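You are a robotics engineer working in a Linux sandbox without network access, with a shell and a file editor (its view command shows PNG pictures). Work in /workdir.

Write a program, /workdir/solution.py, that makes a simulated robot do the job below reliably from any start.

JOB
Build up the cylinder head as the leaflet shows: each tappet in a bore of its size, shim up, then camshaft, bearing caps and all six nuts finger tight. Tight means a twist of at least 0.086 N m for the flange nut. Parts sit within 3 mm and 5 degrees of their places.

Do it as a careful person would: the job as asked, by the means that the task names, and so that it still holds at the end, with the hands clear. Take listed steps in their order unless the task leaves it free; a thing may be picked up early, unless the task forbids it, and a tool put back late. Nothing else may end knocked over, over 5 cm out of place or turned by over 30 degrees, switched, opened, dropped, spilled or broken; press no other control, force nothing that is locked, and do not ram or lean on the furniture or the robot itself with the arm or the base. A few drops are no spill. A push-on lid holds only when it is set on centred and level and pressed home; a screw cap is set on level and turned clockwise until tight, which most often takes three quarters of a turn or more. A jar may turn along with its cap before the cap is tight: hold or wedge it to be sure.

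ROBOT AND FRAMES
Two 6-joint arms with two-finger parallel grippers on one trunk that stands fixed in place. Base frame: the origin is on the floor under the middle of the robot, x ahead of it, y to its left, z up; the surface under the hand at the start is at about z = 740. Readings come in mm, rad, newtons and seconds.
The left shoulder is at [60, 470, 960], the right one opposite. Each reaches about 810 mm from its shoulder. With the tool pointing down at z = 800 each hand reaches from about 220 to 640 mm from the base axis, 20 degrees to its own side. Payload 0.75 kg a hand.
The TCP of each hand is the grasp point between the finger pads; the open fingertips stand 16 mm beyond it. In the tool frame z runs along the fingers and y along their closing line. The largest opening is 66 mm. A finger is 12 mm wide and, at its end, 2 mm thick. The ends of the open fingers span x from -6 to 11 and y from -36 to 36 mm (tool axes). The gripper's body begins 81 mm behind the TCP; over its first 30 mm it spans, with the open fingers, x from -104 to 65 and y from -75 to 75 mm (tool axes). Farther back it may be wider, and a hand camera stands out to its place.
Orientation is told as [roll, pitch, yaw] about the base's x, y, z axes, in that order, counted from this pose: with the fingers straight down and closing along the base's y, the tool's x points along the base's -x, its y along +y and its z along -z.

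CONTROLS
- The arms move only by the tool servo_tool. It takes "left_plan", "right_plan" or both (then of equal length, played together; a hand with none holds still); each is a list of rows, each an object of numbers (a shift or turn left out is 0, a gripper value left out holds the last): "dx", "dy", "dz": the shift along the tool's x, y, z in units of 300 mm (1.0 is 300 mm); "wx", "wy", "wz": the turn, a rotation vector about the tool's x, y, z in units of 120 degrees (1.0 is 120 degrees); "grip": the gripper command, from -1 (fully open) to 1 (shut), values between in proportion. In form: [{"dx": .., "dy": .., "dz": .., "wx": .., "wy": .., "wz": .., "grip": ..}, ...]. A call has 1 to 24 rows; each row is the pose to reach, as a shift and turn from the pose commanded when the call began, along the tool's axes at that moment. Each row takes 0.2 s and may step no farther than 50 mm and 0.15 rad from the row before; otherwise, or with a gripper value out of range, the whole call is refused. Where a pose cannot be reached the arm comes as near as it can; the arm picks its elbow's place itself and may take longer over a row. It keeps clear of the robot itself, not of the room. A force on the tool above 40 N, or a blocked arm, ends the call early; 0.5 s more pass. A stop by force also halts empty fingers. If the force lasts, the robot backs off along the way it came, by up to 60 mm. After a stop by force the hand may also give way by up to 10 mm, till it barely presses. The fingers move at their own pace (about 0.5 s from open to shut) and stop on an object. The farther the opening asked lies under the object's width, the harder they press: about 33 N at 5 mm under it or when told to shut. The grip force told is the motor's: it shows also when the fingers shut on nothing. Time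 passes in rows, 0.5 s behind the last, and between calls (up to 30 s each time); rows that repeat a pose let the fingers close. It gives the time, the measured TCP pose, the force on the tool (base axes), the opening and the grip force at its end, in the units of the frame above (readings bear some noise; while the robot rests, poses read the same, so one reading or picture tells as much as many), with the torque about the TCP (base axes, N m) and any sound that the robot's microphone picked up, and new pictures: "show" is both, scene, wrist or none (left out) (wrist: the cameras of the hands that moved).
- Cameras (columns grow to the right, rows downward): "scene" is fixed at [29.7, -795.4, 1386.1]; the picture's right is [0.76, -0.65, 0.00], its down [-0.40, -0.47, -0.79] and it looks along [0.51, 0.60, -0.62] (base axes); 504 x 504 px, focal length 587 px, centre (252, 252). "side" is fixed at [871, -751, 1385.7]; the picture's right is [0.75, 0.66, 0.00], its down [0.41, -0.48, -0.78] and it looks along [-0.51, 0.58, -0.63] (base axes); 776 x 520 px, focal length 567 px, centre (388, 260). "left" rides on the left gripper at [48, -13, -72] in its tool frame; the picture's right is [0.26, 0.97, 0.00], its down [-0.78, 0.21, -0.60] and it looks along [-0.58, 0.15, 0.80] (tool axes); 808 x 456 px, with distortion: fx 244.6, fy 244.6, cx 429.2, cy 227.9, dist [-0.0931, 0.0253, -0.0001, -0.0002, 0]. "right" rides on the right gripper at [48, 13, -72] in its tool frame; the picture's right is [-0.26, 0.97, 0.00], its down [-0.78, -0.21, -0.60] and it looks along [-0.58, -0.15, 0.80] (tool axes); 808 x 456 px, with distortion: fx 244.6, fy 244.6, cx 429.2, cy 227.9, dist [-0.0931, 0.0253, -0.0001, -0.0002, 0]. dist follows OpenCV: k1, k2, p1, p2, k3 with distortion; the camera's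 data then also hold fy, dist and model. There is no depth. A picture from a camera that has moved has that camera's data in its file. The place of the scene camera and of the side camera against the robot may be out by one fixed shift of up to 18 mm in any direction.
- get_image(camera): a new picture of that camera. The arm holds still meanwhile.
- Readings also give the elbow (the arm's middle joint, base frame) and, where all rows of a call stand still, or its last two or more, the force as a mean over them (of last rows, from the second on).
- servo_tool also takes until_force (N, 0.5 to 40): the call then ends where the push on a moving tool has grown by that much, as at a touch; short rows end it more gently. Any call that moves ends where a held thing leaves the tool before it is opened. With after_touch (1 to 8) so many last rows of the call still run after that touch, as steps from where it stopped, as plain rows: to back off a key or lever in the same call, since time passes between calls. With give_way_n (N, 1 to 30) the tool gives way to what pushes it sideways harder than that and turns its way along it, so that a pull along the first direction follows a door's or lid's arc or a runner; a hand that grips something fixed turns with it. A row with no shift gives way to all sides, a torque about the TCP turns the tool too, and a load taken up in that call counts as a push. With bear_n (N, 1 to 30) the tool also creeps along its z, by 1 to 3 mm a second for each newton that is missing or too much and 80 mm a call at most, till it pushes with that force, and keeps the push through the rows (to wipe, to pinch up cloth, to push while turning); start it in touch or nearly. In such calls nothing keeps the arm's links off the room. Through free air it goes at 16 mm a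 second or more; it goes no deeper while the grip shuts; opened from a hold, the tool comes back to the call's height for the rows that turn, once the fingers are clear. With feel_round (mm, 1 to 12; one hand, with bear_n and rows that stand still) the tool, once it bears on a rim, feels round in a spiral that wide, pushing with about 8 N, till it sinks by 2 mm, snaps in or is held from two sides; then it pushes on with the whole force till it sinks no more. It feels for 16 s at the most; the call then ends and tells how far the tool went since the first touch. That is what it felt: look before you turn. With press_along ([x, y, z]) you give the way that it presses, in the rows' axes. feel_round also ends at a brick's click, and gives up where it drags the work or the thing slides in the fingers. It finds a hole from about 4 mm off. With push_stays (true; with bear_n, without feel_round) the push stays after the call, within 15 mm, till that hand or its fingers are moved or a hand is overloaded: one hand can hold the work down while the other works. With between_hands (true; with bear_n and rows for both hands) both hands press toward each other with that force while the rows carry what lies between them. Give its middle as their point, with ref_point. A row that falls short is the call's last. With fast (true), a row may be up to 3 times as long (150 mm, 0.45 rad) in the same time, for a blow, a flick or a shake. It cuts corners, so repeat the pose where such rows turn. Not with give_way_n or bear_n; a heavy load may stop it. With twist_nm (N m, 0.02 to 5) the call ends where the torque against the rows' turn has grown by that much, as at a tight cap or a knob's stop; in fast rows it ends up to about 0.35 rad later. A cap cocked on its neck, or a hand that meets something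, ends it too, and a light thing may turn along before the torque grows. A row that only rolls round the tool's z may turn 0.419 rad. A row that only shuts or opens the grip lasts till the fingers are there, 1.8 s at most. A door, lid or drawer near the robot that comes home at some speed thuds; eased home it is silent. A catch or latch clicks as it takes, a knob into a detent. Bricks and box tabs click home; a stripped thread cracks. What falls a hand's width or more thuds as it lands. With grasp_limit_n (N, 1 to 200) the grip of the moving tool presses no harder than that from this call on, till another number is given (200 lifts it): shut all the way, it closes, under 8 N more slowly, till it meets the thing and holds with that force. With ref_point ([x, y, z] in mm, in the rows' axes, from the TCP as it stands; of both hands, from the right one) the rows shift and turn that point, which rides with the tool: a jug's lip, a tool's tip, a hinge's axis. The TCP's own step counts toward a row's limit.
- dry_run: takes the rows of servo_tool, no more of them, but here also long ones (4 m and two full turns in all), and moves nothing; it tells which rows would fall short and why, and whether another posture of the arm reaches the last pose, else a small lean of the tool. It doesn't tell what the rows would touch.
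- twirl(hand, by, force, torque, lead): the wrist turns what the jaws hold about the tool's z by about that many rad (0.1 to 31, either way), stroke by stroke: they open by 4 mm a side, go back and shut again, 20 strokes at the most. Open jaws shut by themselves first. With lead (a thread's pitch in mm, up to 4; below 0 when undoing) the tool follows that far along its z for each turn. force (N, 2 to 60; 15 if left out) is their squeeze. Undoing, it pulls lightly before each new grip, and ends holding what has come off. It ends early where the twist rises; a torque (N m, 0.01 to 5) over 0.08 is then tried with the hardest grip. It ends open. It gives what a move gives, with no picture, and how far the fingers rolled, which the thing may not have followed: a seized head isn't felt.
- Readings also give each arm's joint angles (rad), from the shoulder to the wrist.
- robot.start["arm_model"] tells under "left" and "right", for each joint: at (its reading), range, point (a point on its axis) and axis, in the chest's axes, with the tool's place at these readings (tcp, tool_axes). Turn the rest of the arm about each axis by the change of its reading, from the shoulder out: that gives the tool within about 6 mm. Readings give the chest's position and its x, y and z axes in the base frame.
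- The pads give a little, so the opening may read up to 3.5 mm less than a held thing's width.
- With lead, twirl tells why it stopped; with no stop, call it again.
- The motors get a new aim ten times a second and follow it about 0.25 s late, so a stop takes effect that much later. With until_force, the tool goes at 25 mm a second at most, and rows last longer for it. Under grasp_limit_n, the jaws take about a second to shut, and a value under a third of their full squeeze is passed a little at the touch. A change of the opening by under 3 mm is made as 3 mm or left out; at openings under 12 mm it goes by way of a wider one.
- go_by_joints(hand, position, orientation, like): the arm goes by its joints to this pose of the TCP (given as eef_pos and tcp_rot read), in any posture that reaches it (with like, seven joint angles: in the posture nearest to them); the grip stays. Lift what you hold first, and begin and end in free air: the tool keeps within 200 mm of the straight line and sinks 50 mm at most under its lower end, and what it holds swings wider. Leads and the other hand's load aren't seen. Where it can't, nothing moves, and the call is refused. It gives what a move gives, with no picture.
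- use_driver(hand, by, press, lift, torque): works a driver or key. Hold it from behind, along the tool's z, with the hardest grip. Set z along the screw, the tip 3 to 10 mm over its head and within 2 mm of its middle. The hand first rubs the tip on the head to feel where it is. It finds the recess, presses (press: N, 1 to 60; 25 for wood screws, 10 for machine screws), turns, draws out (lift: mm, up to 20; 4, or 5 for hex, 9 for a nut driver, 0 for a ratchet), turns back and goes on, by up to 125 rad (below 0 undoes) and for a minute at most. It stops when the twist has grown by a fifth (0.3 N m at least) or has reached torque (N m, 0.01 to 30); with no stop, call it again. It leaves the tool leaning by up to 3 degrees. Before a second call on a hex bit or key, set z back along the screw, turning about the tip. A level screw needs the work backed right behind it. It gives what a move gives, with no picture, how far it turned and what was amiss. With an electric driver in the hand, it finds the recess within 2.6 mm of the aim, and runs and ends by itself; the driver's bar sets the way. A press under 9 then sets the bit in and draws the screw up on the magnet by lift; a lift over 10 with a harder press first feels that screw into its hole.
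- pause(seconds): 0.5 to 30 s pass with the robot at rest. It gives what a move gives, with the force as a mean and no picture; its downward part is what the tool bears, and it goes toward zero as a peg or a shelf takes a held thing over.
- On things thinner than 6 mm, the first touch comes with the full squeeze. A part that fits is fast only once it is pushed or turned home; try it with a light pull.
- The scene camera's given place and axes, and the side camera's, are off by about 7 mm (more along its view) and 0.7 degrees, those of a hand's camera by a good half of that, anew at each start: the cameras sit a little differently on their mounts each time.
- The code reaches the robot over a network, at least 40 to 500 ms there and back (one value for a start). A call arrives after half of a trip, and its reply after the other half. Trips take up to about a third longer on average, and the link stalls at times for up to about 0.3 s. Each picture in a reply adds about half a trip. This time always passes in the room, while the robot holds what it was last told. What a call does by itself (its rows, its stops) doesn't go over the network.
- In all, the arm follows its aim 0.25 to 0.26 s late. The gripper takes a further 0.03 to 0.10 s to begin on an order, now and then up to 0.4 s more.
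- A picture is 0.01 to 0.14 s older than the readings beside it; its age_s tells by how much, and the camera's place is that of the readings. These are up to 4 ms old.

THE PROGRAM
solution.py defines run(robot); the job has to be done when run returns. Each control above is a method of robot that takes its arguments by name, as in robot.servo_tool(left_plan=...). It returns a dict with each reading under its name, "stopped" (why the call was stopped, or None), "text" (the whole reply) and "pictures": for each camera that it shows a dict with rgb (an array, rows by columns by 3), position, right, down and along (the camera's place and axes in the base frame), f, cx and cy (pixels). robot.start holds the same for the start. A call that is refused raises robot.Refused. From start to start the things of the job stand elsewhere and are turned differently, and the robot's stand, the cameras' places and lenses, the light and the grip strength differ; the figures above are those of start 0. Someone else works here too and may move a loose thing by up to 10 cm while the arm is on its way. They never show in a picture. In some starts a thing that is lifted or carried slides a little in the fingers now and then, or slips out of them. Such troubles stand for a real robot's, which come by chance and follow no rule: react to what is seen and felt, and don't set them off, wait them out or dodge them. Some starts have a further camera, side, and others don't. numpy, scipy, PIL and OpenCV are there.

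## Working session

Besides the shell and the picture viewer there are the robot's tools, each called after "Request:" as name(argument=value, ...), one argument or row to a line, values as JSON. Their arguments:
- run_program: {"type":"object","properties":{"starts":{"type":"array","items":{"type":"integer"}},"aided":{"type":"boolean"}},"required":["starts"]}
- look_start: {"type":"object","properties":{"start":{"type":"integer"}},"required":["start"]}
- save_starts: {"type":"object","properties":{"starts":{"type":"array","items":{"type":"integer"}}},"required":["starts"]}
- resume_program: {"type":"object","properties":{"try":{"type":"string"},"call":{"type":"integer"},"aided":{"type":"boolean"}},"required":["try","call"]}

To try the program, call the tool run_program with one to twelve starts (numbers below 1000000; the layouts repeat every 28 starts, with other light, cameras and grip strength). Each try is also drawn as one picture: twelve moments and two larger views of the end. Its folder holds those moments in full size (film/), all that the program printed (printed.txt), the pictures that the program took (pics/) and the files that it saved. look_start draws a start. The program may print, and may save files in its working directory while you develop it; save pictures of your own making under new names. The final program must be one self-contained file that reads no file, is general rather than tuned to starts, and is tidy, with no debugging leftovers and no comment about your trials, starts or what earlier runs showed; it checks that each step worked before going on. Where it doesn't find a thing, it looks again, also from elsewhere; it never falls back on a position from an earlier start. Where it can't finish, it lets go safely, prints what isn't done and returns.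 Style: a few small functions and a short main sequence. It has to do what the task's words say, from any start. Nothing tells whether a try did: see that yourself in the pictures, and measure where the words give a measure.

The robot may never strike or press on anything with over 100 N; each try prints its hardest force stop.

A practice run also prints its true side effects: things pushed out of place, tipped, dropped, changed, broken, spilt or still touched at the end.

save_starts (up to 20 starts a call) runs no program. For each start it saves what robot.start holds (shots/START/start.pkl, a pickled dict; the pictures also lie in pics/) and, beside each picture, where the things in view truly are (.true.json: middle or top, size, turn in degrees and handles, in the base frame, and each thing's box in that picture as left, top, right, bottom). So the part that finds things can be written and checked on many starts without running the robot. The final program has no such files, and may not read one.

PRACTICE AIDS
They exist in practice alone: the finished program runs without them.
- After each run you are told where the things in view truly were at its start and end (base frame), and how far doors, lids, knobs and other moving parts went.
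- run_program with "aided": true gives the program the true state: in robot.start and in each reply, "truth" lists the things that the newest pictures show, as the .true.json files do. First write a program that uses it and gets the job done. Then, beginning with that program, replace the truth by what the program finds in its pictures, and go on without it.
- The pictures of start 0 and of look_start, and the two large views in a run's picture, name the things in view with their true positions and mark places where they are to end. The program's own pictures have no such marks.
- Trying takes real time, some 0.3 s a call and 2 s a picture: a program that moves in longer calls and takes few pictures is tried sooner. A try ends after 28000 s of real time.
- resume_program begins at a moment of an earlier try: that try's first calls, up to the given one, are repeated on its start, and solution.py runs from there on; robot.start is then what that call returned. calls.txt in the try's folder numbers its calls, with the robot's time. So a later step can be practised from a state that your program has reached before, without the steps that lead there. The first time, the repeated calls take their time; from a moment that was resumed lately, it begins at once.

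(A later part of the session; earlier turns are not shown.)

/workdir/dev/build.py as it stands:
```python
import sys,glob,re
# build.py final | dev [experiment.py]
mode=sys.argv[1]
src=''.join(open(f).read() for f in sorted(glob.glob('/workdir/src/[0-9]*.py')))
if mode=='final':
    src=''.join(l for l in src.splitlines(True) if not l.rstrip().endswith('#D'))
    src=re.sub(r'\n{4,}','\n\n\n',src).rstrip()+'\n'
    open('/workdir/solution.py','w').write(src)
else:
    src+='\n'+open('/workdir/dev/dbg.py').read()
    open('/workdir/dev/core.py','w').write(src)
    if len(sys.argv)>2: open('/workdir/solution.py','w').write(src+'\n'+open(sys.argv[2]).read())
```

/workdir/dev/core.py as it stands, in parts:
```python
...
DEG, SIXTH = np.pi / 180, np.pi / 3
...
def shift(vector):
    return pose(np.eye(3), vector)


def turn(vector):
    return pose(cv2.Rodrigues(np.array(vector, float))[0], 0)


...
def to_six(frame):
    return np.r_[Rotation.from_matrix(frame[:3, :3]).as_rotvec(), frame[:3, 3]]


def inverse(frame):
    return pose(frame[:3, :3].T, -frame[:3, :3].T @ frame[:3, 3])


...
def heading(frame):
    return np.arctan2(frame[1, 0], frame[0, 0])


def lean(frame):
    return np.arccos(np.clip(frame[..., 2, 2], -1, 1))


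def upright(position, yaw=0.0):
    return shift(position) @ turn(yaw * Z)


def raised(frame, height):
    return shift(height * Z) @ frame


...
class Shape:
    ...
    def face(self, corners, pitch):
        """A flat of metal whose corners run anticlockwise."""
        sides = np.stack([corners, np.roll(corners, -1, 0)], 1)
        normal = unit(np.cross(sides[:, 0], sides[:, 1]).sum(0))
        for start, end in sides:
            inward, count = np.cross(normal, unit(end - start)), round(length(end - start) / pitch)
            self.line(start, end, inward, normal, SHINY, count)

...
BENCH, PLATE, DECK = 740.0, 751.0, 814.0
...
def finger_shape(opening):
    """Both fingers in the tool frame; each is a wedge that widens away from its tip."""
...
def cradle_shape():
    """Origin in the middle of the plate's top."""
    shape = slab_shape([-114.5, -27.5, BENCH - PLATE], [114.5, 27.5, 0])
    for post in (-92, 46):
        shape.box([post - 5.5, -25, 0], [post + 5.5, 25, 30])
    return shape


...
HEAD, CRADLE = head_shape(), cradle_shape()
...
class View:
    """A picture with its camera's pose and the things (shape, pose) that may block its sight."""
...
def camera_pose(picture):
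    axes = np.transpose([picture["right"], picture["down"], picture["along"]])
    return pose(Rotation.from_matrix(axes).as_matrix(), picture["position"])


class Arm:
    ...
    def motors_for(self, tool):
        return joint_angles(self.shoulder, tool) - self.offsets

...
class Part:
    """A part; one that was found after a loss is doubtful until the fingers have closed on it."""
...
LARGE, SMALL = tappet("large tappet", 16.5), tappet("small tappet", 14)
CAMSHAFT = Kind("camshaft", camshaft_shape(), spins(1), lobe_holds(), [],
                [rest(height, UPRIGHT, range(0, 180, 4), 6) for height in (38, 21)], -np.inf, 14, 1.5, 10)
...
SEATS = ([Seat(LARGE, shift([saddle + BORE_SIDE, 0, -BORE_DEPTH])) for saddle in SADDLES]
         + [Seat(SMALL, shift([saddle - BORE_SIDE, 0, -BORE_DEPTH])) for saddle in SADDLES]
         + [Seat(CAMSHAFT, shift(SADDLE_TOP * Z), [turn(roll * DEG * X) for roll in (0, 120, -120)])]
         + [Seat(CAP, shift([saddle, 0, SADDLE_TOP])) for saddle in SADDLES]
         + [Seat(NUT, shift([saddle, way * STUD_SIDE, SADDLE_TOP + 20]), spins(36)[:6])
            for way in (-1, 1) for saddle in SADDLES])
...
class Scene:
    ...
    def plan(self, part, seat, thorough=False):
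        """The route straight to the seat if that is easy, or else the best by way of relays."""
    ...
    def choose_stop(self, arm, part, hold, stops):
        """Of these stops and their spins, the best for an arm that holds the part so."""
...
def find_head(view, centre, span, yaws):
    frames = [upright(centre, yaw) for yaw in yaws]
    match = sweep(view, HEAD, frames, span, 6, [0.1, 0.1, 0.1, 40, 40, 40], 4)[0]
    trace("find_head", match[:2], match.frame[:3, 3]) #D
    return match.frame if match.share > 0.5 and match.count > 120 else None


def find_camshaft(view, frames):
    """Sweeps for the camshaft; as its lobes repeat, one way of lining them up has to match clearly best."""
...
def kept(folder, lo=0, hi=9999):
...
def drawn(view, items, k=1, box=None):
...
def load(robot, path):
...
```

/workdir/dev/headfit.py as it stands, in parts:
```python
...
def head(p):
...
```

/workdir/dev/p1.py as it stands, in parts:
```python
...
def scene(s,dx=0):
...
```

View /workdir/tmp/z.png

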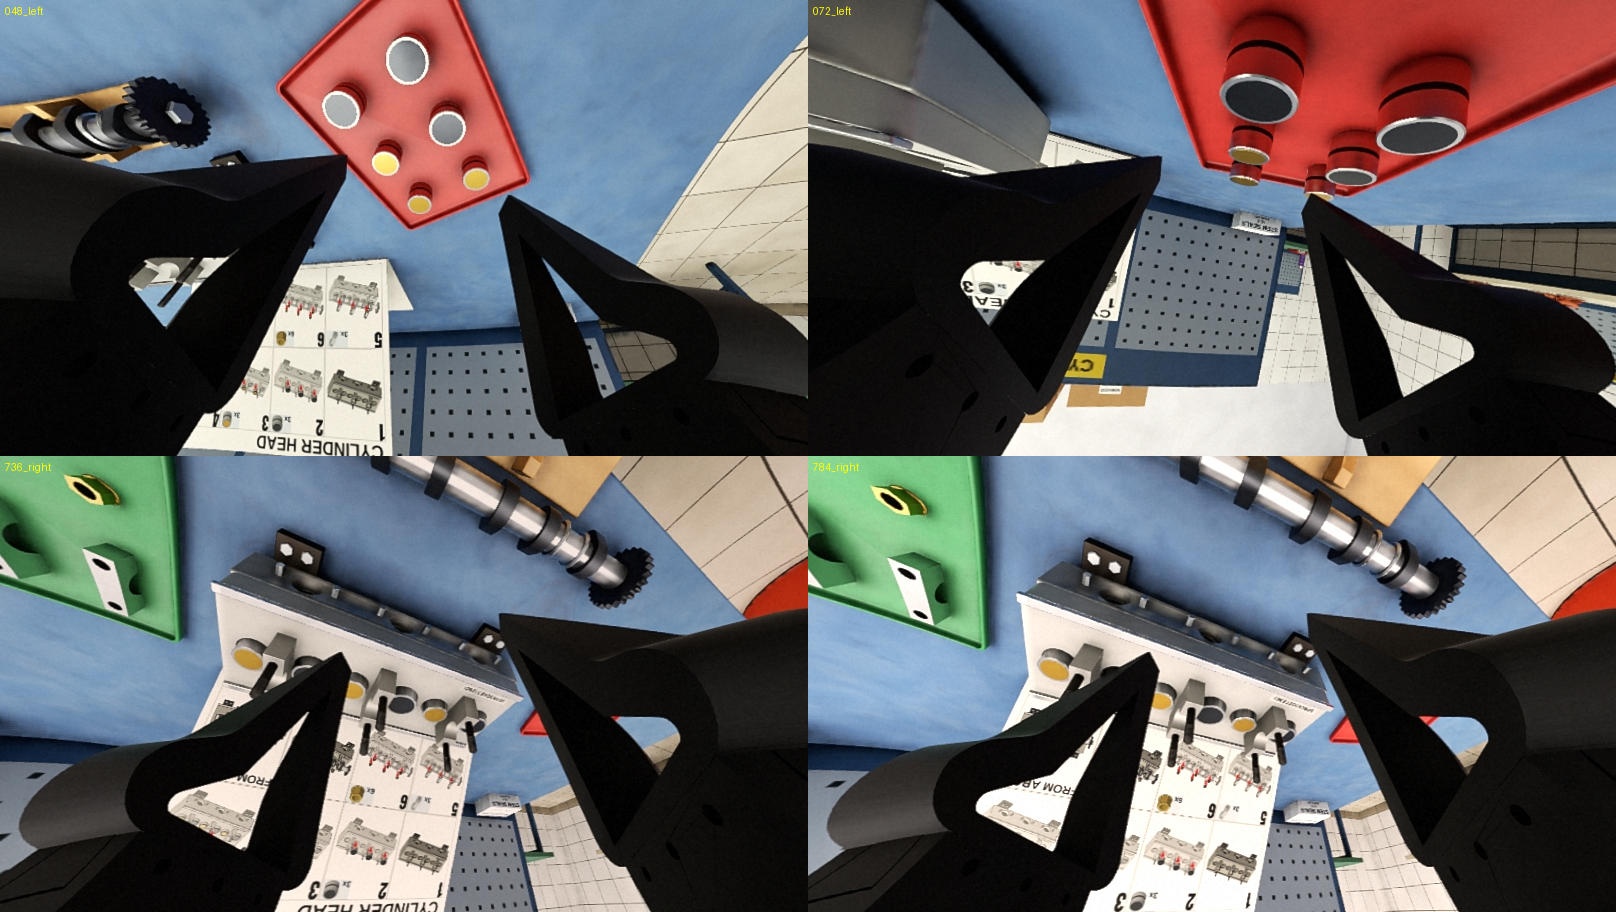

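```bash
cd /workdir && cat src/3_vision.py; sed -n 150,292p src/2_shapes.py
```

```text
# ---------------------------------------------------------------- vision

STANDING, SEATED = [0.004, 0.004, 0.2, 8, 8, 2], [0.03, 0.03, 0.1, 3, 3, 5]
LOOSE, FALLEN, IN_HAND = [0.1, 0.1, 0.1, 6, 6, 6], [0.1, 0.1, 0.2, 8, 8, 3], [0.02, 0.04, 0.02, 2, 0.7, 2]


def sampled(image, pixels):
    return cv2.remap(image, pixels.astype(np.float32), None, cv2.INTER_LINEAR, borderMode=cv2.BORDER_REPLICATE)


class View:
    """A picture with its camera's pose and the things (shape, pose) that may block its sight."""

    def __init__(self, picture, camera, blinds=()):
        self.rgb, self.camera, self.blinds = picture["rgb"], camera, list(blinds)
        self.focal = np.array([picture["f"], picture.get("fy", picture["f"])])
        self.centre = np.array([picture["cx"], picture["cy"]]) - 0.5
        self.lens = picture.get("dist", np.zeros(5))
        self.size = np.array(self.rgb.shape[1::-1])
        self.cache, self.at_hand = {}, False

    def pixels(self, points):
        """Where points of the base frame appear; far outside if they are out of sight."""
        local = carried(inverse(self.camera), points)
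        flat = local[..., :2] / np.maximum(local[..., 2:], 1)
        square = (flat ** 2).sum(-1, keepdims=True)
        flat = flat * (1 + square * (self.lens[0] + square * self.lens[1]))
        return np.where((local[..., 2:] > 15) & (square < 4.4), flat * self.focal + self.centre, -99)

    def grey(self, colour):
        if colour not in self.cache:
            self.cache[colour] = cv2.GaussianBlur(colour(self.rgb.astype(np.float32)), (0, 0), 0.6)
        return self.cache[colour]

    def slopes(self, colour, blur):
        """The way in which the picture gets brighter, with strong edges all counted alike."""
        if (colour, blur) not in self.cache:
            grey = cv2.GaussianBlur(self.grey(colour), (0, 0), blur)
            slopes = np.dstack([cv2.Sobel(grey, -1, 1, 0), cv2.Sobel(grey, -1, 0, 1)]) * (blur / 3.2)
            slopes /= length(slopes)[..., None] + 25
            self.cache[colour, blur] = np.pad(slopes[1:-1, 1:-1], ((1, 1), (1, 1), (0, 0)))
        return self.cache[colour, blur]

    def shows(self, points, own=None):
        """Which points are in the picture and not behind anything but their own shape."""
        pixels = self.pixels(points)
        seen = ((pixels > 3) & (pixels < self.size - 4)).all(1)
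        for shape, frame in self.blinds:
            local = carried(inverse(frame), np.r_[points[seen], self.camera[None, :3, 3]])
            if shape is not own and np.all((local.max(0) > shape.low) & (local.min(0) < shape.high)):
                seen[seen] = ~shape.hides(local[:-1], local[-1], 0.5)
        return seen

    def is_bare(self, spot):
        """Whether the top round this point is in sight and shows no edge."""
        patch = spot + np.mgrid[-45:46:2, -45:46:2, :1].reshape(3, -1).T
        if not self.shows(patch[::9]).all():
            return False
        return length(sampled(self.slopes(brightness, 1.5), self.pixels(patch)[None])).max() < 0.3

    def is_warm(self, shape, frame):
        """Whether the picture is redder than blue where this thing would be."""
        pixels = self.pixels(carried(frame, (shape.skin + shape.middle) / 2))
        red, _, blue = sampled(self.rgb, pixels[None])[0].sum(0)
        return red > 1.1 * blue

    def edges(self, shape, frame, blind=True):
        """The visible samples: points, pixels, the way to the brighter side, and whether that is known."""
        eye = carried(inverse(frame), self.camera[:3, 3])
        rows = shape.samples(eye)
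        rays = unit(eye - rows[:, :3])
        facing = (rays * rows[:, 9:12]).sum(1)
        mirrored = (2 * facing[:, None] * rows[:, 9:12] - rays) @ frame[2, :3]
        dull = (np.abs(rows[:, 12]) == SHINY) & (mirrored < 0.08)
        rows[dull, 12] = 0
        keen = shape.dull and (self.at_hand or shape.dull is not shape.colour and abs(frame[2, 2]) < 0.5)
        rows = rows[(facing > 0.08) & (~dull | bool(keen))]
        if shape.colour is not not_black:
            rows = rows[~shape.hides(rows[:, :3], eye)]
        if blind:
            rows = rows[self.shows(carried(frame, rows[:, :3]), shape)]
        pixels, along, inward = (self.pixels(carried(frame, rows[:, :3] + 0.1 * step))
                                 for step in (0, rows[:, 3:6], rows[:, 6:9]))
        normals = unit((along - pixels)[:, ::-1] * [-1, 1])
        flipped = ((inward - pixels) * normals).sum(1) * np.where(rows[:, 12] < 0, -1, 1) < 0
        return rows[:, :3], pixels, np.where(flipped[:, None], -normals, normals), rows[:, 12] != 0


def seek(grey, pixels, normals, signed, reach):
    """How far along its normal each sample's edge lies in the picture, and how strong it is."""
    steps = np.arange(-reach - 1, reach + 1.01, 0.5)
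    profile = 0
    for aside in (-1, 0, 1):
        spots = (pixels + aside * normals[:, ::-1] * [-1, 1])[:, None] + steps[:, None] * normals[:, None]
        profile += sampled(grey, spots) / 3
    rise = profile[:, 2:] - profile[:, :-2]
    rise = np.where(signed[:, None], rise, np.abs(rise))
    before, middle, after, steps = rise[:, :-2], rise[:, 1:-1], rise[:, 2:], steps[2:-2]
    peaks = (middle >= after) & (middle > before) & (middle > 4)
    merit = peaks * np.sqrt(np.abs(middle)) * np.exp(-0.7 * (steps / reach) ** 2)
    top = np.arange(len(pixels)), merit.argmax(1)
    bend = np.minimum(before[top] - 2 * middle[top] + after[top], -1e-6)
    return steps[top[1]] + np.clip((before[top] - after[top]) / bend, -1, 1) / 4, middle[top] * peaks[top]


class Match(namedtuple("Match", "count share frame grade")):
    """How many of a shape's visible samples, and what share of them, lie on edges in this pose.

    The grade also weighs how strong these edges are and how exactly they are met.
    """

    @property
    def score(self):
        return self.count * self.share

    @property
    def evidence(self):
        """By how many the count exceeds what chance would give."""
        return self.count * (1 - 0.35 / max(self.share, 0.01))


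def best(matches):
    return max(matches, key=lambda match: match.score)


def fit(sights, guess, spread, reaches=(6, 4, 3, 2, 2), pivot=np.eye(4)):
    """Moves a pose till the edges lie on those of the pictures; sights are pairs (view, shape).

    spread tells how far it may turn about and shift along the pivot's axes, which ride with the shape.
    A seventh unknown takes up how far blur lets all bright faces bleed into the dark.
    """
    start, drift, stiffness = guess @ pivot, np.zeros(7), np.diag(0.5 / np.square([*spread, 0.15]))
    for reach in reaches:
        frames = start @ [from_six(drift[:6] + way) for way in np.eye(7, 6, -1) * 1e-4] @ inverse(pivot)
        rows = []
        for view, shape in sights:
            points, pixels, normals, signed = view.edges(shape, frames[0])
            if len(points) < 8:
                return Match(0, 0.0, guess, -np.inf)
            found = seek(view.grey(shape.colour), pixels, normals, signed, reach)
            if shape.dull:
                found = np.where(signed, found, seek(view.grey(shape.dull), pixels, normals, signed, reach))
            rates = ((view.pixels(carried(frames[1:], points)) - pixels) * normals).sum(2) * 1e4
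            rows.append(np.r_[found, rates, [signed]])
        (gaps, strength), rates = np.split(np.hstack(rows), [2])
        step = np.zeros(7)
        for _ in range(6):
            trusted = rates * np.minimum(strength / 20, 1) / (1 + ((gaps - step @ rates) * 4 / reach) ** 2)
            step = np.linalg.solve(trusted @ rates.T + stiffness, trusted @ gaps - stiffness @ drift)
        drift[:6] += step[:6]
    gaps = gaps - step @ rates
    found, grades = (strength > 6) & (np.abs(gaps) < 1), strength / (strength + 25) * np.exp(-2 * gaps ** 2)
    frame = from_six(to_six(start @ from_six(drift[:6]) @ inverse(pivot)))
    return Match(found.sum(), found.mean(), frame, (grades - 0.2).sum())


def sweep(view, shape, frames, span, step, spread, tries):
    """Shifts these poses over a level grid and fits the shape where it matches best; the best comes first."""
    ticks = np.arange(-span, span + 0.1, step)
    grid = np.stack(np.meshgrid(ticks, ticks, [0]), -1)[:, :, 0]
    pitch = step * view.focal[0] / length(frames[0][:3, 3] - view.camera[:3, 3])
    slopes, merits = view.slopes(shape.colour, round(np.clip(0.6 * pitch, 1, 3), 1)), []
    for frame in frames:
        points, _, normals, signed = view.edges(shape, frame, blind=False)
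        chosen = np.flatnonzero(signed)[::1 + signed.sum() // 64]
        merit = np.zeros(grid.shape[:2])
        for point, normal in zip(carried(frame, points[chosen]), normals[chosen]):
            rise = sampled(slopes, view.pixels(point + grid)) @ normal
            merit += rise * np.abs(rise) / len(chosen)
        merits.append(merit)
    merit, which = np.max(merits, axis=0), np.argmax(merits, axis=0)
    peaks = np.argwhere((merit >= cv2.dilate(merit, np.ones((5, 5)))) & (merit > 0))
    peaks = sorted(map(tuple, peaks), key=lambda peak: -merit[peak])[:tries]
    reaches = (int(1.5 * pitch) + 3, 4, 3, 2, 2)
    guesses = [shift(grid[peak]) @ frames[which[peak]] for peak in peaks] or frames[:1]
    matches = [fit([(view, shape)], guess, spread, reaches, pose(guess[:3, :3].T, shape.middle)) for guess in guesses]
    return sorted(matches, key=lambda match: -match.score)


def refind(view, shape, guesses, spread, unlikely=()):
    """Finds a thing close to one of the guesses; a tipped or an unlikely pose has to match clearly better."""
    pivot = pose(guesses[0][:3, :3].T, shape.middle)
    plain = best([fit([(view, shape)], guess, spread, pivot=pivot) for guess in guesses]
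                 + sweep(view, shape, guesses, 9, 1.5, spread, 2))
    if plain.share > 0.85:
        return plain
    tips = [turn(tilt * DEG * turn(way * DEG * Z)[:3, 0]) for tilt in (0, 10, 20, 30) for way in range(0, 360, 30)]
    other = best([fit([(view, shape)], guess, spread, pivot=pivot) for guess in unlikely]
                 + sweep(view, shape, guesses[0] @ pivot @ tips[11:] @ inverse(pivot), 12, 1.5, LOOSE, 4))
    return other if other.score > 1.25 * plain.score else plain


def find_in_hand(view, shape, guess, spread, pivot):
    """Finds a part that may have slid between the pads, or turned about their closing line (the pivot's y)."""
    plain = best(fit([(view, shape)], guess, spread, reaches, pivot)
                 for reaches in ((2, 2, 2), (4, 3, 2, 2), (8, 5, 3, 2)))
    turns = [turn(angle * DEG * Y) for angle in range(-48, 49, 4)]
    rough = sweep(view, shape, guess @ pivot @ turns @ inverse(pivot), 10.5, 1.5, LOOSE, 4)[0]
    slip = from_six(to_six(inverse(guess @ pivot) @ rough.frame @ pivot) * [0, 1, 0, 1, 0, 1])
    slid = fit([(view, shape)], guess @ pivot @ slip @ inverse(pivot), spread, pivot=pivot)
    return slid if slid.score > 1.15 * plain.score else plain

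BENCH, PLATE, DECK = 740.0, 751.0, 814.0
SADDLES, STUD_SIDE, BORE_SIDE = (-92.0, 0.0, 92.0), 23.0, 26.1
SADDLE_TOP, STUD_TOP, BORE_DEPTH = 28.9, 61.3, 15.3
FINGERTIP = 16.8


def head_shape():
    """Origin in the middle of the deck, x towards the sprocket end."""
    shape = Shape()
    shape.box([-146.3, -59.6, BENCH - DECK], [146.3, 59.6, 0])
    for way in (-1, 1):
        shape.line([way * 146.3, -50, 0], [way * 146.3, 50, 0], -way * X, Z, 1, 20)
        shape.line([-146.3, way * 59.6, 4.3], [146.3, way * 59.6, 4.3], -way * Y, Z, 1, 40)
        shape.box([-146.3, way * 52.6, 0], [146.3, way * 59.6, 4.3])
        for along in (-119.1, -101.1, 101.1, 119.1):
            shape.ring(np.array([along, way * 74, -58.7]), 4.9, 1, 6)
    for saddle in SADDLES:
        for along, radius in ((saddle + BORE_SIDE, 17.0), (saddle - BORE_SIDE, 14.55)):
            shape.ring(along * X, radius, -1, 32)
            shape.ring(along * X - BORE_DEPTH * Z, 8.4, -1, 16)
            shape.pits.append((along * X, radius))
        shape.box([saddle - 8, -31.7, 0], [saddle + 8, 31.7, SADDLE_TOP - 12.2])
        for way in (-1, 1):
            face, end, top = saddle + way * 7.75, way * 31.7, SADDLE_TOP
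            shape.box([saddle - 8, way * 9.8, 0], [saddle + 8, end, top])
            shape.rod([saddle, way * STUD_SIDE, top], [saddle, way * STUD_SIDE, STUD_TOP], 3.65, -1, (8, 4, 6))
            shape.line([face, -31.7, 0], [face, 31.7, 0], Z, way * X, -1, 12)
            shape.line([saddle - 7, end, 0], [saddle + 7, end, 0], Z, way * Y, -1, 4)
            shape.line([saddle - 7, end, top], [saddle + 7, end, top], -Z, way * Y, -1, 4)
            shape.line([saddle - 7, way * 12.2, top], [saddle + 7, way * 12.2, top], way * Y, Z, 1, 4)
            for side in (-1, 1):
                shape.line([face, side * 12.2, top], [face, side * 31.7, top], -Z, way * X, -1, 5)
                shape.line([face, side * 31.7, 0], [face, side * 31.7, top], -side * Y, way * X, 0, 5)
    return shape


def finger_shape(opening):
    """Both fingers in the tool frame; each is a wedge that widens away from its tip."""
    shape = Shape(not_black)
    shape.low, shape.high = np.array([-30, -80, -90]), np.array([30, 80, FINGERTIP])
    for way in (-1, 1):
        inner = opening / 2 + 0.15
        tip = np.array([0, way * inner, FINGERTIP])
        far, near = np.array([-0.36, way * 0.099, -1]), np.array([0.21, way * 0.412, -1])
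        shape.line(tip + 7.1 * X, tip - 0.8 * X, -Z, -Z, -1, 8)
        shape.line(tip - 1.53 * X + far, tip - 1.53 * X + 50 * far, X, X - Z, -1, 24)
        corner = tip + [7.8, way * 2.88, 0]
        shape.line(corner + near, corner + 33 * near, -X, -X - Z, -1, 24)
        normals = unit(np.array([Z, [1, 0, 0.21], [-1, 0, 0.36], [0, -way, -0.099], [0, way, 0.412]]))
        shape.blocks.append((normals, (normals * [tip, corner, tip - 1.53 * X, tip, corner]).sum(1)))
    return shape


def tappet_shape(radius):
    shape = Shape(whiteness)
    shape.rod(0 * Z, 27 * Z, radius)
    shape.ring(27 * Z, radius - 0.4, SHINY, 30)
    shape.ring(27 * Z, radius - 2.62, -SHINY, 42)
    shape.ring(0 * Z, radius - 0.2, SHINY, 54, -Z)
    shape.band(0.3, 26.7, radius, SHINY, 72)
    shape.band(12, 15, radius, -1, 30)
    return shape


def cap_shape():
    shape, half, end = Shape(whiteness, whiteness), 7.9, 31.85
    shape.box([-half, -end, 0], [half, end, 20])
    shape.face([(half, end, 20), (-half, end, 20), (-half, -end, 20), (half, -end, 20)], 2.6)
    arch = [(half, -12.2 * np.cos(angle), 12.2 * np.sin(angle)) for angle in np.linspace(0, np.pi, 15)]
    for spin in spins(2):
        shape.face(carried(spin, [*arch, (half, end, 0), (half, end, 20), (half, -end, 20), (half, -end, 0)]), 2.6)
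        shape.face(carried(spin, [(half, end, 0), (-half, end, 0), (-half, end, 20), (half, end, 20)]), 1.3)
        shape.face(carried(spin, [(half, 12.2, 0), (-half, 12.2, 0), (-half, end, 0), (half, end, 0)]), 2.2)
        for height, axis in ((0, -Z), (20, Z)):
            shape.ring(carried(spin, [0, STUD_SIDE, height]), 4.45, -SHINY, 16, axis)
    return shape


def nut_shape():
    shape, corners = Shape(warmth, whiteness), 7.5 * spins(6)[:, :3, 1]
    shape.rod(0 * Z, 1.6 * Z, 7.7, 1, (0, 12, 0))
    shape.rod(1.7 * Z, 12 * Z, 6.5, 1, (6, 0, 0), corners)
    shape.face(corners + 12 * Z, 1.5)
    shape.ring(0 * Z, 7.5, SHINY, 24, -Z)
    shape.band(0, 0.9, 7.9, SHINY, 42)
    for height, axis in ((0, -Z), (12, Z)):
        shape.ring(height * Z, 4.08, -SHINY, 30, axis)
    for one, other in zip(np.roll(corners, 1, 0), corners):
        shape.face([one + 1.8 * Z, other + 1.8 * Z, other + 12 * Z, one + 12 * Z], 1.1)
    return shape


def camshaft_shape():
    """Origin in the middle journal, x towards the sprocket, the outer lobes' noses up."""
    shape = Shape(shade)
    shape.rod(-133.3 * X, 173.7 * X, 12, 0, (40, 0, 0))
    lobes = [saddle + way * BORE_SIDE for saddle in SADDLES for way in (-1, 1)]
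    for lobe, roll in zip(lobes, (0, 120, 120, -120, -120, 0)):
        nose = turn(roll * DEG * X)[:3, 2]
        for out, radius, count in ((0, 16.4, 10), (8.1, 11.7, 8), (16.3, 7, 6)):
            shape.rod((lobe - 6) * X + out * nose, (lobe + 6) * X + out * nose, radius, -1, (3, count, count))
        for way in (-1, 1):
            shape.ring((lobe + 6 * way) * X, 12, 1, 20, way * X)
    for collar in (81, 103):
        shape.rod((collar - 1.2) * X, (collar + 1.2) * X, 15.5, 0, (0, 10, 10))
    shape.rod(159.5 * X, 164 * X, 28, -1, (2, 20, 20))
    return shape


def cradle_shape():
    """Origin in the middle of the plate's top."""
    shape = slab_shape([-114.5, -27.5, BENCH - PLATE], [114.5, 27.5, 0])
    for post in (-92, 46):
        shape.box([post - 5.5, -25, 0], [post + 5.5, 25, 30])
    return shape


def slab_shape(corner, opposite):
    shape = Shape()
    shape.box(corner, opposite)
    return shape


def gripper_points(closed, opening):
    """Points on the skin of the hand, with the fingers anywhere between the two openings."""
    points = []
    for back in (0, 2, *range(5, 58, 4), 63, 69, 80):
        thin = -1.5 - 0.36 * min(back, 60), 7.8 + 0.21 * min(back, 60) + 8 * (48 < back < 70)
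        wide = closed / 2 + 0.1 * back, opening / 2 + 2.3 + 0.41 * min(back, 48)
        ticks = [np.linspace(low, high, 2 + int((high - low) / 5)) for low, high in (thin, wide)]
        points += [(x, way * y, FINGERTIP - back) for x, y, way in itertools.product(*ticks, (-1, 1))
                   if x in thin or y in wide]
    points += itertools.product((-20, -5, 10, 25), (-18, -6, 6, 18), [-69])
    points += itertools.product((-22, 25), np.linspace(-77, 77, 11), (-81, -100))
    points += itertools.product((-30, 30), (-35, 35), (-130, -165, -200))
    bumps = (47, -80), (57, -70), (66, -80), (57, -90), (35, -80), (-50, -112), (-75, -102), (-104, -90), (-124, -125)
    return np.array(points + [(x, y, z) for x, z in bumps for y in (-24, -8, 8, 24)])


HEAD, CRADLE = head_shape(), cradle_shape()
BEAM, LEAFLET = slab_shape([-150, -650, BENCH], [185, 650, 842]), slab_shape([-220, -60, 0], [260, 0, 310])
```

```bash
cd /workdir && python3 dev/build.py dev && cat > dev/p10.py <<'EOF'
from p1 import *
def trial(s,centre,yaw,roll,cradle,tilt=2.0):
    S=scene(s);part=next(p for p in S.parts if p.kind is CAMSHAFT);seat=SEATS[6];o=''
    S.parts=[p for p in S.parts if p.kind not in(LARGE,SMALL)]+[Part(x.kind,S.head@x.frame) for x in SEATS[:6]]
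    part.frame=upright(centre,np.radians(yaw+180))@turn(-tilt*DEG*Y)@shift(-20.2*X)@turn(roll*DEG*X)
    if not cradle: S.cradle=None
    for k in range(5):
        c,arm,h,stops=S.plan(part,seat);p=part.frame@h.tool
        if c==np.inf: o+=' NO';break
        st=S.choose_stop(arm,part,h,stops);q=st.frame@h.tool;arm.weight=13;a,b=arm.motors_for(p),arm.motors_for(q)
        o+=' | %s c%.1f q2 %.2f>%.2f hand %d>%d roll %d%s'%(arm.side[0],c,a[1],b[1],*(180-np.degrees(lean(f)) for f in(p,q)),np.degrees(to_six(inverse(S.head)@st.frame)[0]),'' if st.guided else ' relay');arm.weight=0
        part.frame=raised(st.frame,-1.5*bool(st.guided))
        if st.guided: break
    return o
if __name__=='__main__':
    for roll in range(0,360,30):
        print(roll,[trial(11,[415,-91,763],-86,roll,c) for c in (1,0)],flush=True)
EOF
dev/py p10.py
cat > tmp/a.py <<'EOF'
from core import *
import json
from PIL import Image
def view(n):
    j=json.load(open(f'/workdir/runs/041_start151/pics/{n}.json'));j['rgb']=np.array(Image.open(f'/workdir/runs/041_start151/pics/{n}.png').convert('RGB'))
    return View(j,camera_pose(j))
import time
for n in ('736_right','784_right'):
    v=view(n)
    H=find_head(v,np.array([600,-110,DECK]),60,np.arange(78,103,4)*DEG)
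    print(H is not None and (H[:3,3],np.degrees(heading(H)),np.degrees(lean(H))))
    if H is not None: v.camera=upright([600,-110,DECK],90*DEG)@inverse(H)@v.camera
    t=time.time()
    for h in (38,21):
        m=find_camshaft(v,np.array([upright([480,-110,BENCH+2+h],y*DEG) for y in range(0,180,4)]))
        for k in m: print(h,k[:2],k.frame[:3,3].round(1),np.degrees(heading(k.frame)).round(1),np.degrees(to_six(inverse(upright(k.frame[:3,3],heading(k.frame)))@k.frame)[:3]).round(1))
    print(time.time()-t)
EOF
dev/py ../tmp/a.py
```

```text
0 [' NO', ' | r c2.1 q2 0.66>0.93 hand 30>30 roll 0']
30 [' NO', ' | r c1.9 q2 0.74>0.87 hand 11>31 roll 0']
60 [' NO', ' | r c4.8 q2 0.79>0.82 hand 24>35 roll 20']
90 [' NO', ' | r c4.4 q2 0.68>0.96 hand 52>24 roll 119']
120 [' NO', ' | r c4.6 q2 0.66>0.94 hand 30>30 roll 119']
150 [' NO', ' | r c4.3 q2 0.82>0.96 hand 19>24 roll 119']
180 [' NO', ' | r c5.5 q2 0.83>0.89 hand 1>60 roll 119']
210 [' NO', ' | r c7.4 q2 0.79>0.84 hand 6>50 roll 160']
240 [' NO', ' | r c5.0 q2 0.67>0.96 hand 30>30 roll -119']
270 [' NO', ' | r c4.7 q2 0.74>0.86 hand 17>33 roll -119']
300 [' NO', ' | r c6.8 q2 0.67>0.96 hand 30>30 roll -60']
330 [' NO', ' | r c6.2 q2 0.67>0.97 hand 19>24 roll -40']
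(array([604.49, -99.1 , 820.33]), np.float64(91.78913041792079), np.float64(3.1292953030355872))
38 (np.int64(217), np.float64(0.8314176245210728)) [ 416.3 -109.3  762.8] 94.2 [-123.2   -1.4   -2.6]
21 (np.int64(218), np.float64(0.8352490421455939)) [ 416.3 -109.3  762.8] 94.2 [-123.2   -1.4   -2.6]
7.417878150939941
(array([603.8 , -99.32, 820.61]), np.float64(91.74371428048521), np.float64(3.100978605169903))
21 (np.int64(224), np.float64(0.8205128205128205)) [ 416.4 -109.4  762.9] 94.3 [-123.1   -1.3   -2.4]
7.47749137878418
```

```bash
cd /workdir && sed -n 1,149p src/2_shapes.py; cat dev/go.sh; cat dev/build.py; ls dev | tr '\n' ' '; ls runs | tail -40 | tr '\n' ' '; df -h /workdir | tail -1
```

```text
# ---------------------------------------------------------------- models

def brightness(rgb):
    return rgb @ np.float32([0.45, 0.45, 0.1])


def whiteness(rgb):
    """Measured partly by ratios, so that steel shows its edges whatever it mirrors."""
    return 0.7 * rgb.min(2) + 25 * np.log(rgb.min(2) + 10)


def warmth(rgb):
    """High for brass, also where it is dark or glares, and low for all that is round it."""
    red, blue = rgb[..., 0], rgb[..., 2]
    return (red - 0.6 * blue + np.minimum(brightness(rgb), 1.5 * (red - blue))) / 2


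def shade(rgb):
    return 16 * np.sqrt(rgb.max(2))


def not_black(rgb):
    return np.minimum(rgb.max(2), 130)


SHINY = 2


class Shape:
    """The edges that a thing shows in a picture, and the solids that it is made of.

    An edge sample holds: point, tangent, way into its face, the face's normal, and
    whether that face is brighter (1), darker (-1) or either (0) than what lies beyond.
    Times SHINY, this holds only while the metal mirrors the ceiling. Faces that mirror
    the bench are sought in the dull colour, if at all: in the hand, or on brass that lies on its side.
    """

    def __init__(self, colour=brightness, dull=None):
        self.colour, self.dull = colour, dull
        self.edges, self.outlines, self.blocks, self.rods, self.pits = [], [], [], [], []
        self.low, self.high = np.full(3, np.inf), np.full(3, -np.inf)

    def line(self, start, end, inward, normal, sign, count):
        start, end = np.array(start, float), np.array(end, float)
        for part in (np.arange(count) + 0.5) / count:
            self.edges.append(np.r_[start + part * (end - start), unit(end - start), inward, normal, sign])

    def face(self, corners, pitch):
        """A flat of metal whose corners run anticlockwise."""
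        sides = np.stack([corners, np.roll(corners, -1, 0)], 1)
        normal = unit(np.cross(sides[:, 0], sides[:, 1]).sum(0))
        for start, end in sides:
            inward, count = np.cross(normal, unit(end - start)), round(length(end - start) / pitch)
            self.line(start, end, inward, normal, SHINY, count)

    def ring(self, centre, radius, sign, count, axis=Z):
        first = np.cross(Y, axis)
        for angle in np.arange(count) * 2 * np.pi / count:
            out = first * np.cos(angle) + np.cross(axis, first) * np.sin(angle)
            self.edges.append(np.r_[centre + radius * out, np.cross(axis, out), -out, axis, sign])

    def band(self, low, high, radius, sign, count):
        for out, along in spins(count)[:, :3, :2].transpose(0, 2, 1):
            normal = unit(out - 0.15 * Z * (sign < 0))
            for height, inward in ((low, Z), (high, -Z)):
                self.edges.append(np.r_[radius * out + height * Z, along, inward, normal, sign])

    def box(self, corner, opposite):
        low, high = np.minimum(corner, opposite), np.maximum(corner, opposite)
        self.blocks.append((np.r_[np.eye(3), -np.eye(3)], np.r_[high, -low]))
        self.low, self.high = np.minimum(self.low, low), np.maximum(self.high, high)

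    def rod(self, start, end, radius, sign=0, counts=None, corners=()):
        """A cylinder, or a prism with these corners; counts tells how many samples its sides and its two ends get."""
        start, end = np.array(start, float), np.array(end, float)
        self.rods.append((start, end, radius))
        girth = radius * (1 - unit(end - start))
        self.low, self.high = np.minimum(self.low, start - girth), np.maximum(self.high, end + girth)
        if counts:
            self.outlines.append((start, end, radius, sign, counts, corners))

    @property
    def middle(self):
        return (self.low + self.high) / 2

    def skin(self):
        """Points on the box that encloses the thing."""
        ticks = [np.linspace(low, high, 2 + int((high - low) / 20)) for low, high in zip(self.low, self.high)]
        return np.array(list(itertools.product(*ticks)))

    def samples(self, eye):
        rows = [np.reshape(self.edges, (-1, 13))]
        for start, end, radius, sign, counts, corners in self.outlines:
            axis = unit(end - start)
            along = (eye - start) @ axis
            across = eye - start - along * axis
            front = unit(across)
            side = np.cross(axis, front)
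            limit = np.arccos(min(radius / (length(across) + 1e-6), 1))
            parts = (np.arange(counts[0])[:, None] + 0.5) / max(counts[0], 1)
            for way in (-1, 1):
                out = front * np.cos(limit) + way * side * np.sin(limit)
                rows.append(np.c_[start + parts * (end - start) + max(corners, key=out.dot, default=radius * out),
                                  np.tile(np.r_[axis, -out, front, sign], (counts[0], 1))])
            for centre, count, inward in ((start, counts[1], axis), (end, counts[2], -axis)):
                parts = (2 * np.arange(count)[:, None] + 1) / max(count, 1) - 1
                facing = (eye - centre) @ inward < 0
                angles = np.pi + parts * (np.pi - limit) if facing else parts * limit
                out = front * np.cos(angles) + side * np.sin(angles)
                rows.append(np.c_[centre + radius * out, np.cross(axis, out), -out if facing else 0 * out + inward,
                                  np.tile(np.r_[unit(eye - centre), sign], (count, 1))])
        return np.vstack(rows)

    def hides(self, points, eye, margin=-0.3):
        """Which points the solids hide from the eye."""
        rays = eye - points + 1e-9
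        hidden, sunk = np.zeros((2, len(points)), bool)
        for centre, radius in self.pits:
            rise = (centre[2] - points[:, 2]) / rays[:, 2]
            inside = (length((points - centre)[:, :2]) < radius + 0.1) & (rise > 1e-4)
            hidden |= inside & (length((points + rise[:, None] * rays - centre)[:, :2]) > radius - 1)
            sunk |= inside
        for index, (normals, limits) in enumerate(self.blocks):
            speed = rays @ normals.T
            cross = (limits + margin - points @ normals.T) / speed
            enter, leave = np.where(speed < 0, cross, 0).max(1), np.where(speed > 0, cross, 1).min(1)
            hidden |= (leave > np.maximum(enter, 0)) & ~(sunk & (index == 0))
        for start, end, radius in self.rods:
            axis = unit(end - start)
            along, speed = (points - start) @ axis, rays @ axis
            ends = np.array([-margin - along, length(end - start) + margin - along]) / speed
            enter, leave = np.maximum(ends.min(0), 0), np.minimum(ends.max(0), 1)
            off, drift = points - start - along[:, None] * axis, rays - speed[:, None] * axis
            closest = np.clip(-(off * drift).sum(1) / ((drift ** 2).sum(1) + 1e-9), enter, leave)
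            hidden |= (leave > enter) & (length(off + closest[:, None] * drift) < radius + margin)
        return hidden

    def distance(self, points):
        """How far each point lies from the solids."""
        gaps = [length(np.maximum(points @ normals.T - limits, 0)) for normals, limits in self.blocks]
        for start, end, radius in self.rods:
            axis = unit(end - start)
            along = (points - start) @ axis
            across = length(points - start - along[..., None] * axis) - radius
            gaps.append(np.hypot(np.maximum(across, 0), np.maximum(np.maximum(-along, along - length(end - start)), 0)))
        return np.min(gaps, axis=0)

cd /workdir; cat dev/lab.py dev/$1 > tmp/exp.py; python3 dev/build.py dev tmp/exp.py; python3 -m py_compile solution.py && echo built
import sys,glob,re
# build.py final | dev [experiment.py]
mode=sys.argv[1]
src=''.join(open(f).read() for f in sorted(glob.glob('/workdir/src/[0-9]*.py')))
if mode=='final':
    src=''.join(l for l in src.splitlines(True) if not l.rstrip().endswith('#D'))
    src=re.sub(r'\n{4,}','\n\n\n',src).rstrip()+'\n'
    open('/workdir/solution.py','w').write(src)
else:
    src+='\n'+open('/workdir/dev/dbg.py').read()
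    open('/workdir/dev/core.py','w').write(src)
    if len(sys.argv)>2: open('/workdir/solution.py','w').write(src+'\n'+open(sys.argv[2]).read())
__pycache__ base.py br.sh build.py bundle.py c9.py cal1.py cal2.py core.py dbg.py dr.py dt.sh ed.py f1.py f2.py f3.py f4.py f5.py f6.py fall.py feas.py fingerfit.py fl.sh g1.py geo.py go.sh h1.py h2.py headfit.py idv.py ins.py j1.py j2.py kin.py lab.py layouts.py m1.py m10.py m2.py m3.py m4.py m5.py m6.py m7.py m8.py m9.py mosaic.py n1.py n2.py n3.py np.py off.py p1.py p10.py p2.py p3.py p4.py p5.py p6.py p7.py p8.py p9.py py q1.py qs.py rc.sh res.sh sheet.py st.sh tb.sh tr.sh vis.py vw.py w1.py w2.py w3.py w4.py w5.py x1.py x2.py x20.py x3.py x4.py x5.py x6.py x7.py x8.py x9.py xarm.py y1.py y2.py y3.py y4.py y5.py y6.py y7.py y8.py y9.py zoom.py 036_start79 036_start81 037_start58 038_start58 039_start101 039_start103 039_start105 039_start106 039_start108 039_start110 039_start111 039_start85 039_start87 039_start89 039_start90 039_start91 040_start114 040_start116 040_start120 040_start121 040_start122 040_start124 040_start125 040_start126 040_start127 040_start128 040_start132 040_start135 041_start140 041_start141 041_start143 041_start145 041_start146 041_start151 041_start157 041_start158 041_start161 041_start164 041_start165 041_start167 /dev/vda        252G   14G   68G  17% /
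```

```bash
cd /workdir && cat dev/spy.py 2>/dev/null || grep -l "class Spy" dev/*.py; python3 -c "
import json,glob
f=sorted(glob.glob('shots/*/pics/*scene.true.json'))[0]
d=json.load(open(f));print(f);print([t['name'] for t in (d if type(d) is list else d.get('things',d))])"
```

```text
dev/core.py
dev/dbg.py
shots/0/pics/000_scene.true.json
['large tappet', 'small tappet', 'large tappet', 'small tappet', 'large tappet', 'small tappet', 'camshaft', 'bearing cap', 'bearing cap', 'bearing cap', 'flange nut', 'flange nut', 'flange nut', 'flange nut', 'flange nut', 'flange nut']
```

```bash
cd /workdir && cat dev/dbg.py; cat dev/lab.py | head -50; ls runs/040_start114 | head -30; cat dev/st.sh dev/tb.sh
```

```text
import pickle as _pickle, time as _time, os as _os
np.set_printoptions(precision=2, suppress=True, linewidth=250)
_LOG = open("trace.txt", "w") if _os.path.exists("solution.py") and "runs" in _os.getcwd() else None
_STATE = dict(calls=0, t0=_time.time(), time=0, pics=0)
def _plain(x):
    if isinstance(x, (float, np.floating)): return round(float(x), 2)
    if isinstance(x, np.integer): return int(x)
    if isinstance(x, np.ndarray): return "[" + " ".join("%g" % round(float(v), 1) for v in x.ravel()) + "]"
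    if isinstance(x, (tuple, list)): return type(x)(_plain(v) for v in x) if type(x) in (tuple, list) else x
    return x
def trace(*a, level=0):
    if _LOG:
        print(f"[{_STATE['calls']} {_STATE['time']:.0f}s c{_time.process_time():.0f}]" + "  " * level, *[_plain(x) for x in a], file=_LOG, flush=True)
class Spy:
    def __init__(s, robot): s.robot, s.start, s.Refused, s.truth = robot, robot.start, robot.Refused, robot.start.get("truth")
    def __getattr__(s, name):
        if _STATE["calls"] > _STATE.get("last", 1e9) + 100: raise SystemExit("too many calls")
        def call(**kw):
            r = getattr(s.robot, name)(**kw); _STATE["calls"] += 1; _STATE["time"] = r.get("time", _STATE["time"])
            if r.get("truth"): s.truth = _STATE["truth"] = r["truth"]
            if r.get("pictures"): _STATE["pics"] = _STATE["calls"]
            if any("reach" in k for k in r): trace("!! reach", [k for k in r if "reach" in k])
            if r.get("stopped"): trace("!! stopped", r["stopped"])
            if "sound" in r.get("text", "") or "heard" in r.get("text", ""): trace("!! sound", [l for l in r["text"].split("\n") if "sound" in l or "heard" in l])
            return r
        return call
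def deviation(a, b): return (to_six(inverse(a) @ b) * [57.3, 57.3, 57.3, 1, 1, 1]).round(1)
def tilt_of(h): return round(np.degrees(np.arctan2(-h.tool[2,0],-h.tool[2,2])))
def versus(part):
    c = carried(part.frame, (part.kind.shape.low + part.kind.shape.high) / 2)
    t = [t for t in _STATE.get("truth") or [] if t["name"] == part.kind.name]
    if not t: return ""
    t = min(t, key=lambda t: length(t["centre"] - c))
    return "TRUE %s yaw %s tilt %s off %s" % (t["centre"], t["yaw"], t["tilt"], (c - t["centre"]).round(1))
def keep(tag, view, arm, job, part=None, match=None, **more):
    d = dict(tag=tag, call=_STATE["calls"], jpg=cv2.imencode(".png", view.rgb)[1], camera=view.camera, focal=view.focal, centre=view.centre, lens=view.lens,
             tool=arm.tool, opening=arm.opening, side=arm.side, head=job.scene.head, cradle=job.scene.cradle, parts=[(KINDS.index(p.kind) if 0 else p.kind.name, p.frame) for p in job.scene.parts],
             kind=part and part.kind.name, guess=part and part.frame, frame=match and match.frame, truth=_STATE.get("truth"), more=more)
    with open("views%02d.pkl" % (_STATE["calls"] // 150), "ab") as f: _pickle.dump(d, f)
def kept(folder, lo=0, hi=9999):
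    import glob
    out = []
    for name in sorted(glob.glob(folder + "/views*.pkl")):
      with open(name, "rb") as f:
        while True:
            try: d = _pickle.load(f)
            except EOFError: break
            if not lo <= d.get("call", 0) <= hi: continue
            v = View(dict(rgb=cv2.imdecode(d["jpg"], 1), f=d["focal"][0], fy=d["focal"][1], cx=d["centre"][0] + .5, cy=d["centre"][1] + .5, dist=d["lens"]), d["camera"])
            if "tool" in d: v.blinds = [(finger_shape(d["opening"]), d["tool"])]
            if "parts" in d: v.blinds += [(HEAD, d["head"])] + [(KIND[n].shape, F) for n, F in d["parts"]]
            v.info = d; out.append(v)
    return out
def drawn(view, items, k=1, box=None):
    im = cv2.resize(view.rgb[..., ::-1], None, fx=k, fy=k, interpolation=cv2.INTER_CUBIC)
    for shape, frame in items:
        for p in view.edges(shape, frame)[1]:
            cv2.circle(im, tuple((((p + .5) * k - .5) * 16).round().astype(int).tolist()), 12 if k < 2 else 20, (255, 0, 255), -1, cv2.LINE_AA, 4)
    if box is not None:
        c = np.clip(view.pixels(np.array(box[0], float)), box[1], view.size - box[1]); x0, y0 = ((c - box[1]) * k).astype(int); n = int(2 * box[1] * k)
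        im = im[y0:y0 + n, x0:x0 + n].copy()
    return im
KIND = {k.name: k for k in KINDS}
def save(job, name):
    d = dict(arms=[{k: getattr(a, k) for k in ("offsets", "command", "mount", "astray")} for a in job.arms], head=job.scene.head, cradle=job.scene.cradle, job={k: getattr(job, k) for k in ("last_seen", "lost")}, bare=job.scene.bare_spots, firsts=[(k.name, f) for k, f in job.scene.first_places],
             parts=[{**vars(p), "kind": p.kind.name, "seat": next((i for i, s in enumerate(SEATS) if s is p.seat), None)} for p in job.scene.parts], calls=_STATE["calls"])
    _pickle.dump(d, open("%s.pkl" % name, "wb")); trace("SAVED", name, _STATE["calls"])
def load(robot, path):
    d = _pickle.load(open(path, "rb"))
    robot.start.setdefault("pictures", {})
    for s in ("left", "right"): robot.start["pictures"].setdefault(s, dict(right=X, down=Y, along=Z, position=Z))
    job = Job(robot); arms = job.arms; _STATE["calls"] = d["calls"]
    for a, v in zip(arms, d["arms"]): vars(a).update(v)
    job.scene.head = d["head"]; job.scene.cradle = d["cradle"]; job.scene.bare_spots.update(d["bare"] if type(d.get("bare")) is dict else {}); vars(job).update(d["job"]); job.scene.first_places = [(KIND[k], f) for k, f in d["firsts"]]
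    for v in d["parts"]:
        p = Part(KIND[v["kind"]], v["frame"]); vars(p).update({**v, "kind": p.kind, "seat": None if v["seat"] is None else SEATS[v["seat"]]}); job.scene.parts.append(p)
    return job
def _troubled(job, trouble):
    _STATE["troubles"] = _STATE.get("troubles", 0) + 1
    r = job.arms[0].robot.get_image(camera="scene")
    if _STATE["troubles"] > _STATE.get("most", 12) or _STATE["calls"] > _STATE.get("last", 2000): raise SystemExit("too many troubles")
Job.troubled = _troubled
def things(truth, name):
    return sorted({tuple(t["centre"]): t for t in truth if name in t["name"]}.values(), key=lambda t: t["centre"])
calls.txt
film
film.png
found.pkl
pics
printed.txt
seat0.pkl
seat1.pkl
seat10.pkl
seat11.pkl
seat12.pkl
seat13.pkl
seat14.pkl
seat15.pkl
seat2.pkl
seat3.pkl
seat4.pkl
seat5.pkl
seat6.pkl
seat7.pkl
seat8.pkl
seat9.pkl
solution.py
trace.txt
views00.pkl
views01.pkl
views02.pkl
views03.pkl
views04.pkl
views05.pkl
cd /workdir/runs; for d in $1*; do ls $d/views*.pkl >/dev/null 2>&1 && mkdir -p /tmp/store/$d && cp -u $d/*.pkl $d/trace.txt /tmp/store/$d/; done; du -sh /tmp/store
for d in /workdir/runs/$1*; do echo "== $(basename $d)"; grep -E "TROUBLE|SAVED|END|sound" $d/trace.txt | sed 's/^\[\([0-9]*\) [^]]*\]/\1/; s/stopped in row.*hand): //; s/; the commanded.*//; s/ (the readings.*//; s/TROUBLE the //; s/SAVED seat\([0-9]*\) .*/#\1/; s/SAVED found.*/#f/' | awk '/#/{printf "%s ",$2; next} {printf "[%s] ",$0} END{print ""}'; done
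```

```bash
cd /workdir && cat > dev/k1.py <<'EOF'
from core import *
import core,glob,pickle,sys,os
def gather():
    out=[]
    for d in sorted(glob.glob('/workdir/runs/03[5-9]_*')+glob.glob('/workdir/runs/040_*')):
        if not os.path.exists(d+'/found.pkl'): continue
        st=pickle.load(open(d+'/found.pkl','rb'))
        cam=[p['frame'] for p in st['parts'] if p['kind']=='camshaft']
        if not cam: continue
        vs=[v for v in kept(d,0,st['calls']) if v.info['tag']=='survey' and not any(n=='camshaft' for n,_ in v.info['parts'])]
        if not vs: continue
        v=vs[-1];i=v.info
        out.append(dict(name=os.path.basename(d),rgb=v.rgb,focal=v.focal,centre=v.centre,lens=v.lens,camera=v.camera,tool=i['tool'],opening=i['opening'],head=i['head'],cam=cam[0],cradle=st['cradle']))
    pickle.dump(out,open('/workdir/tmp/cradles.pkl','wb'))
def view(d):
    v=View(dict(rgb=d['rgb'],f=d['focal'][0],fy=d['focal'][1],cx=d['centre'][0]+.5,cy=d['centre'][1]+.5,dist=d['lens']),d['camera'])
    v.blinds=[(finger_shape(d['opening']),d['tool']),(HEAD,d['head']),(CAMSHAFT.shape,d['cam'])]
    return v
if __name__=='__main__':
    gather();D=pickle.load(open('/workdir/tmp/cradles.pkl','rb'));print(len(D))
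    sh=cradle_shape();sh.face([(114.5,27.5,0),(-114.5,27.5,0),(-114.5,-27.5,0),(114.5,-27.5,0)],6)
    ims=[]
    for d in D[-24:]:
        v=view(d);im=drawn(v,[(sh,d['cradle'])] if d['cradle'] is not None else [],1,(d['cam'][:3,3],190));im=im[70:310]
        cv2.putText(im,d['name'],(3,14),0,.5,(0,255,255));ims.append(im)
    cv2.imwrite('/workdir/tmp/z.png',np.vstack([np.hstack(ims[i:i+4]) for i in range(0,24,4)]))
EOF
dev/py k1.py
```

```text
42
```

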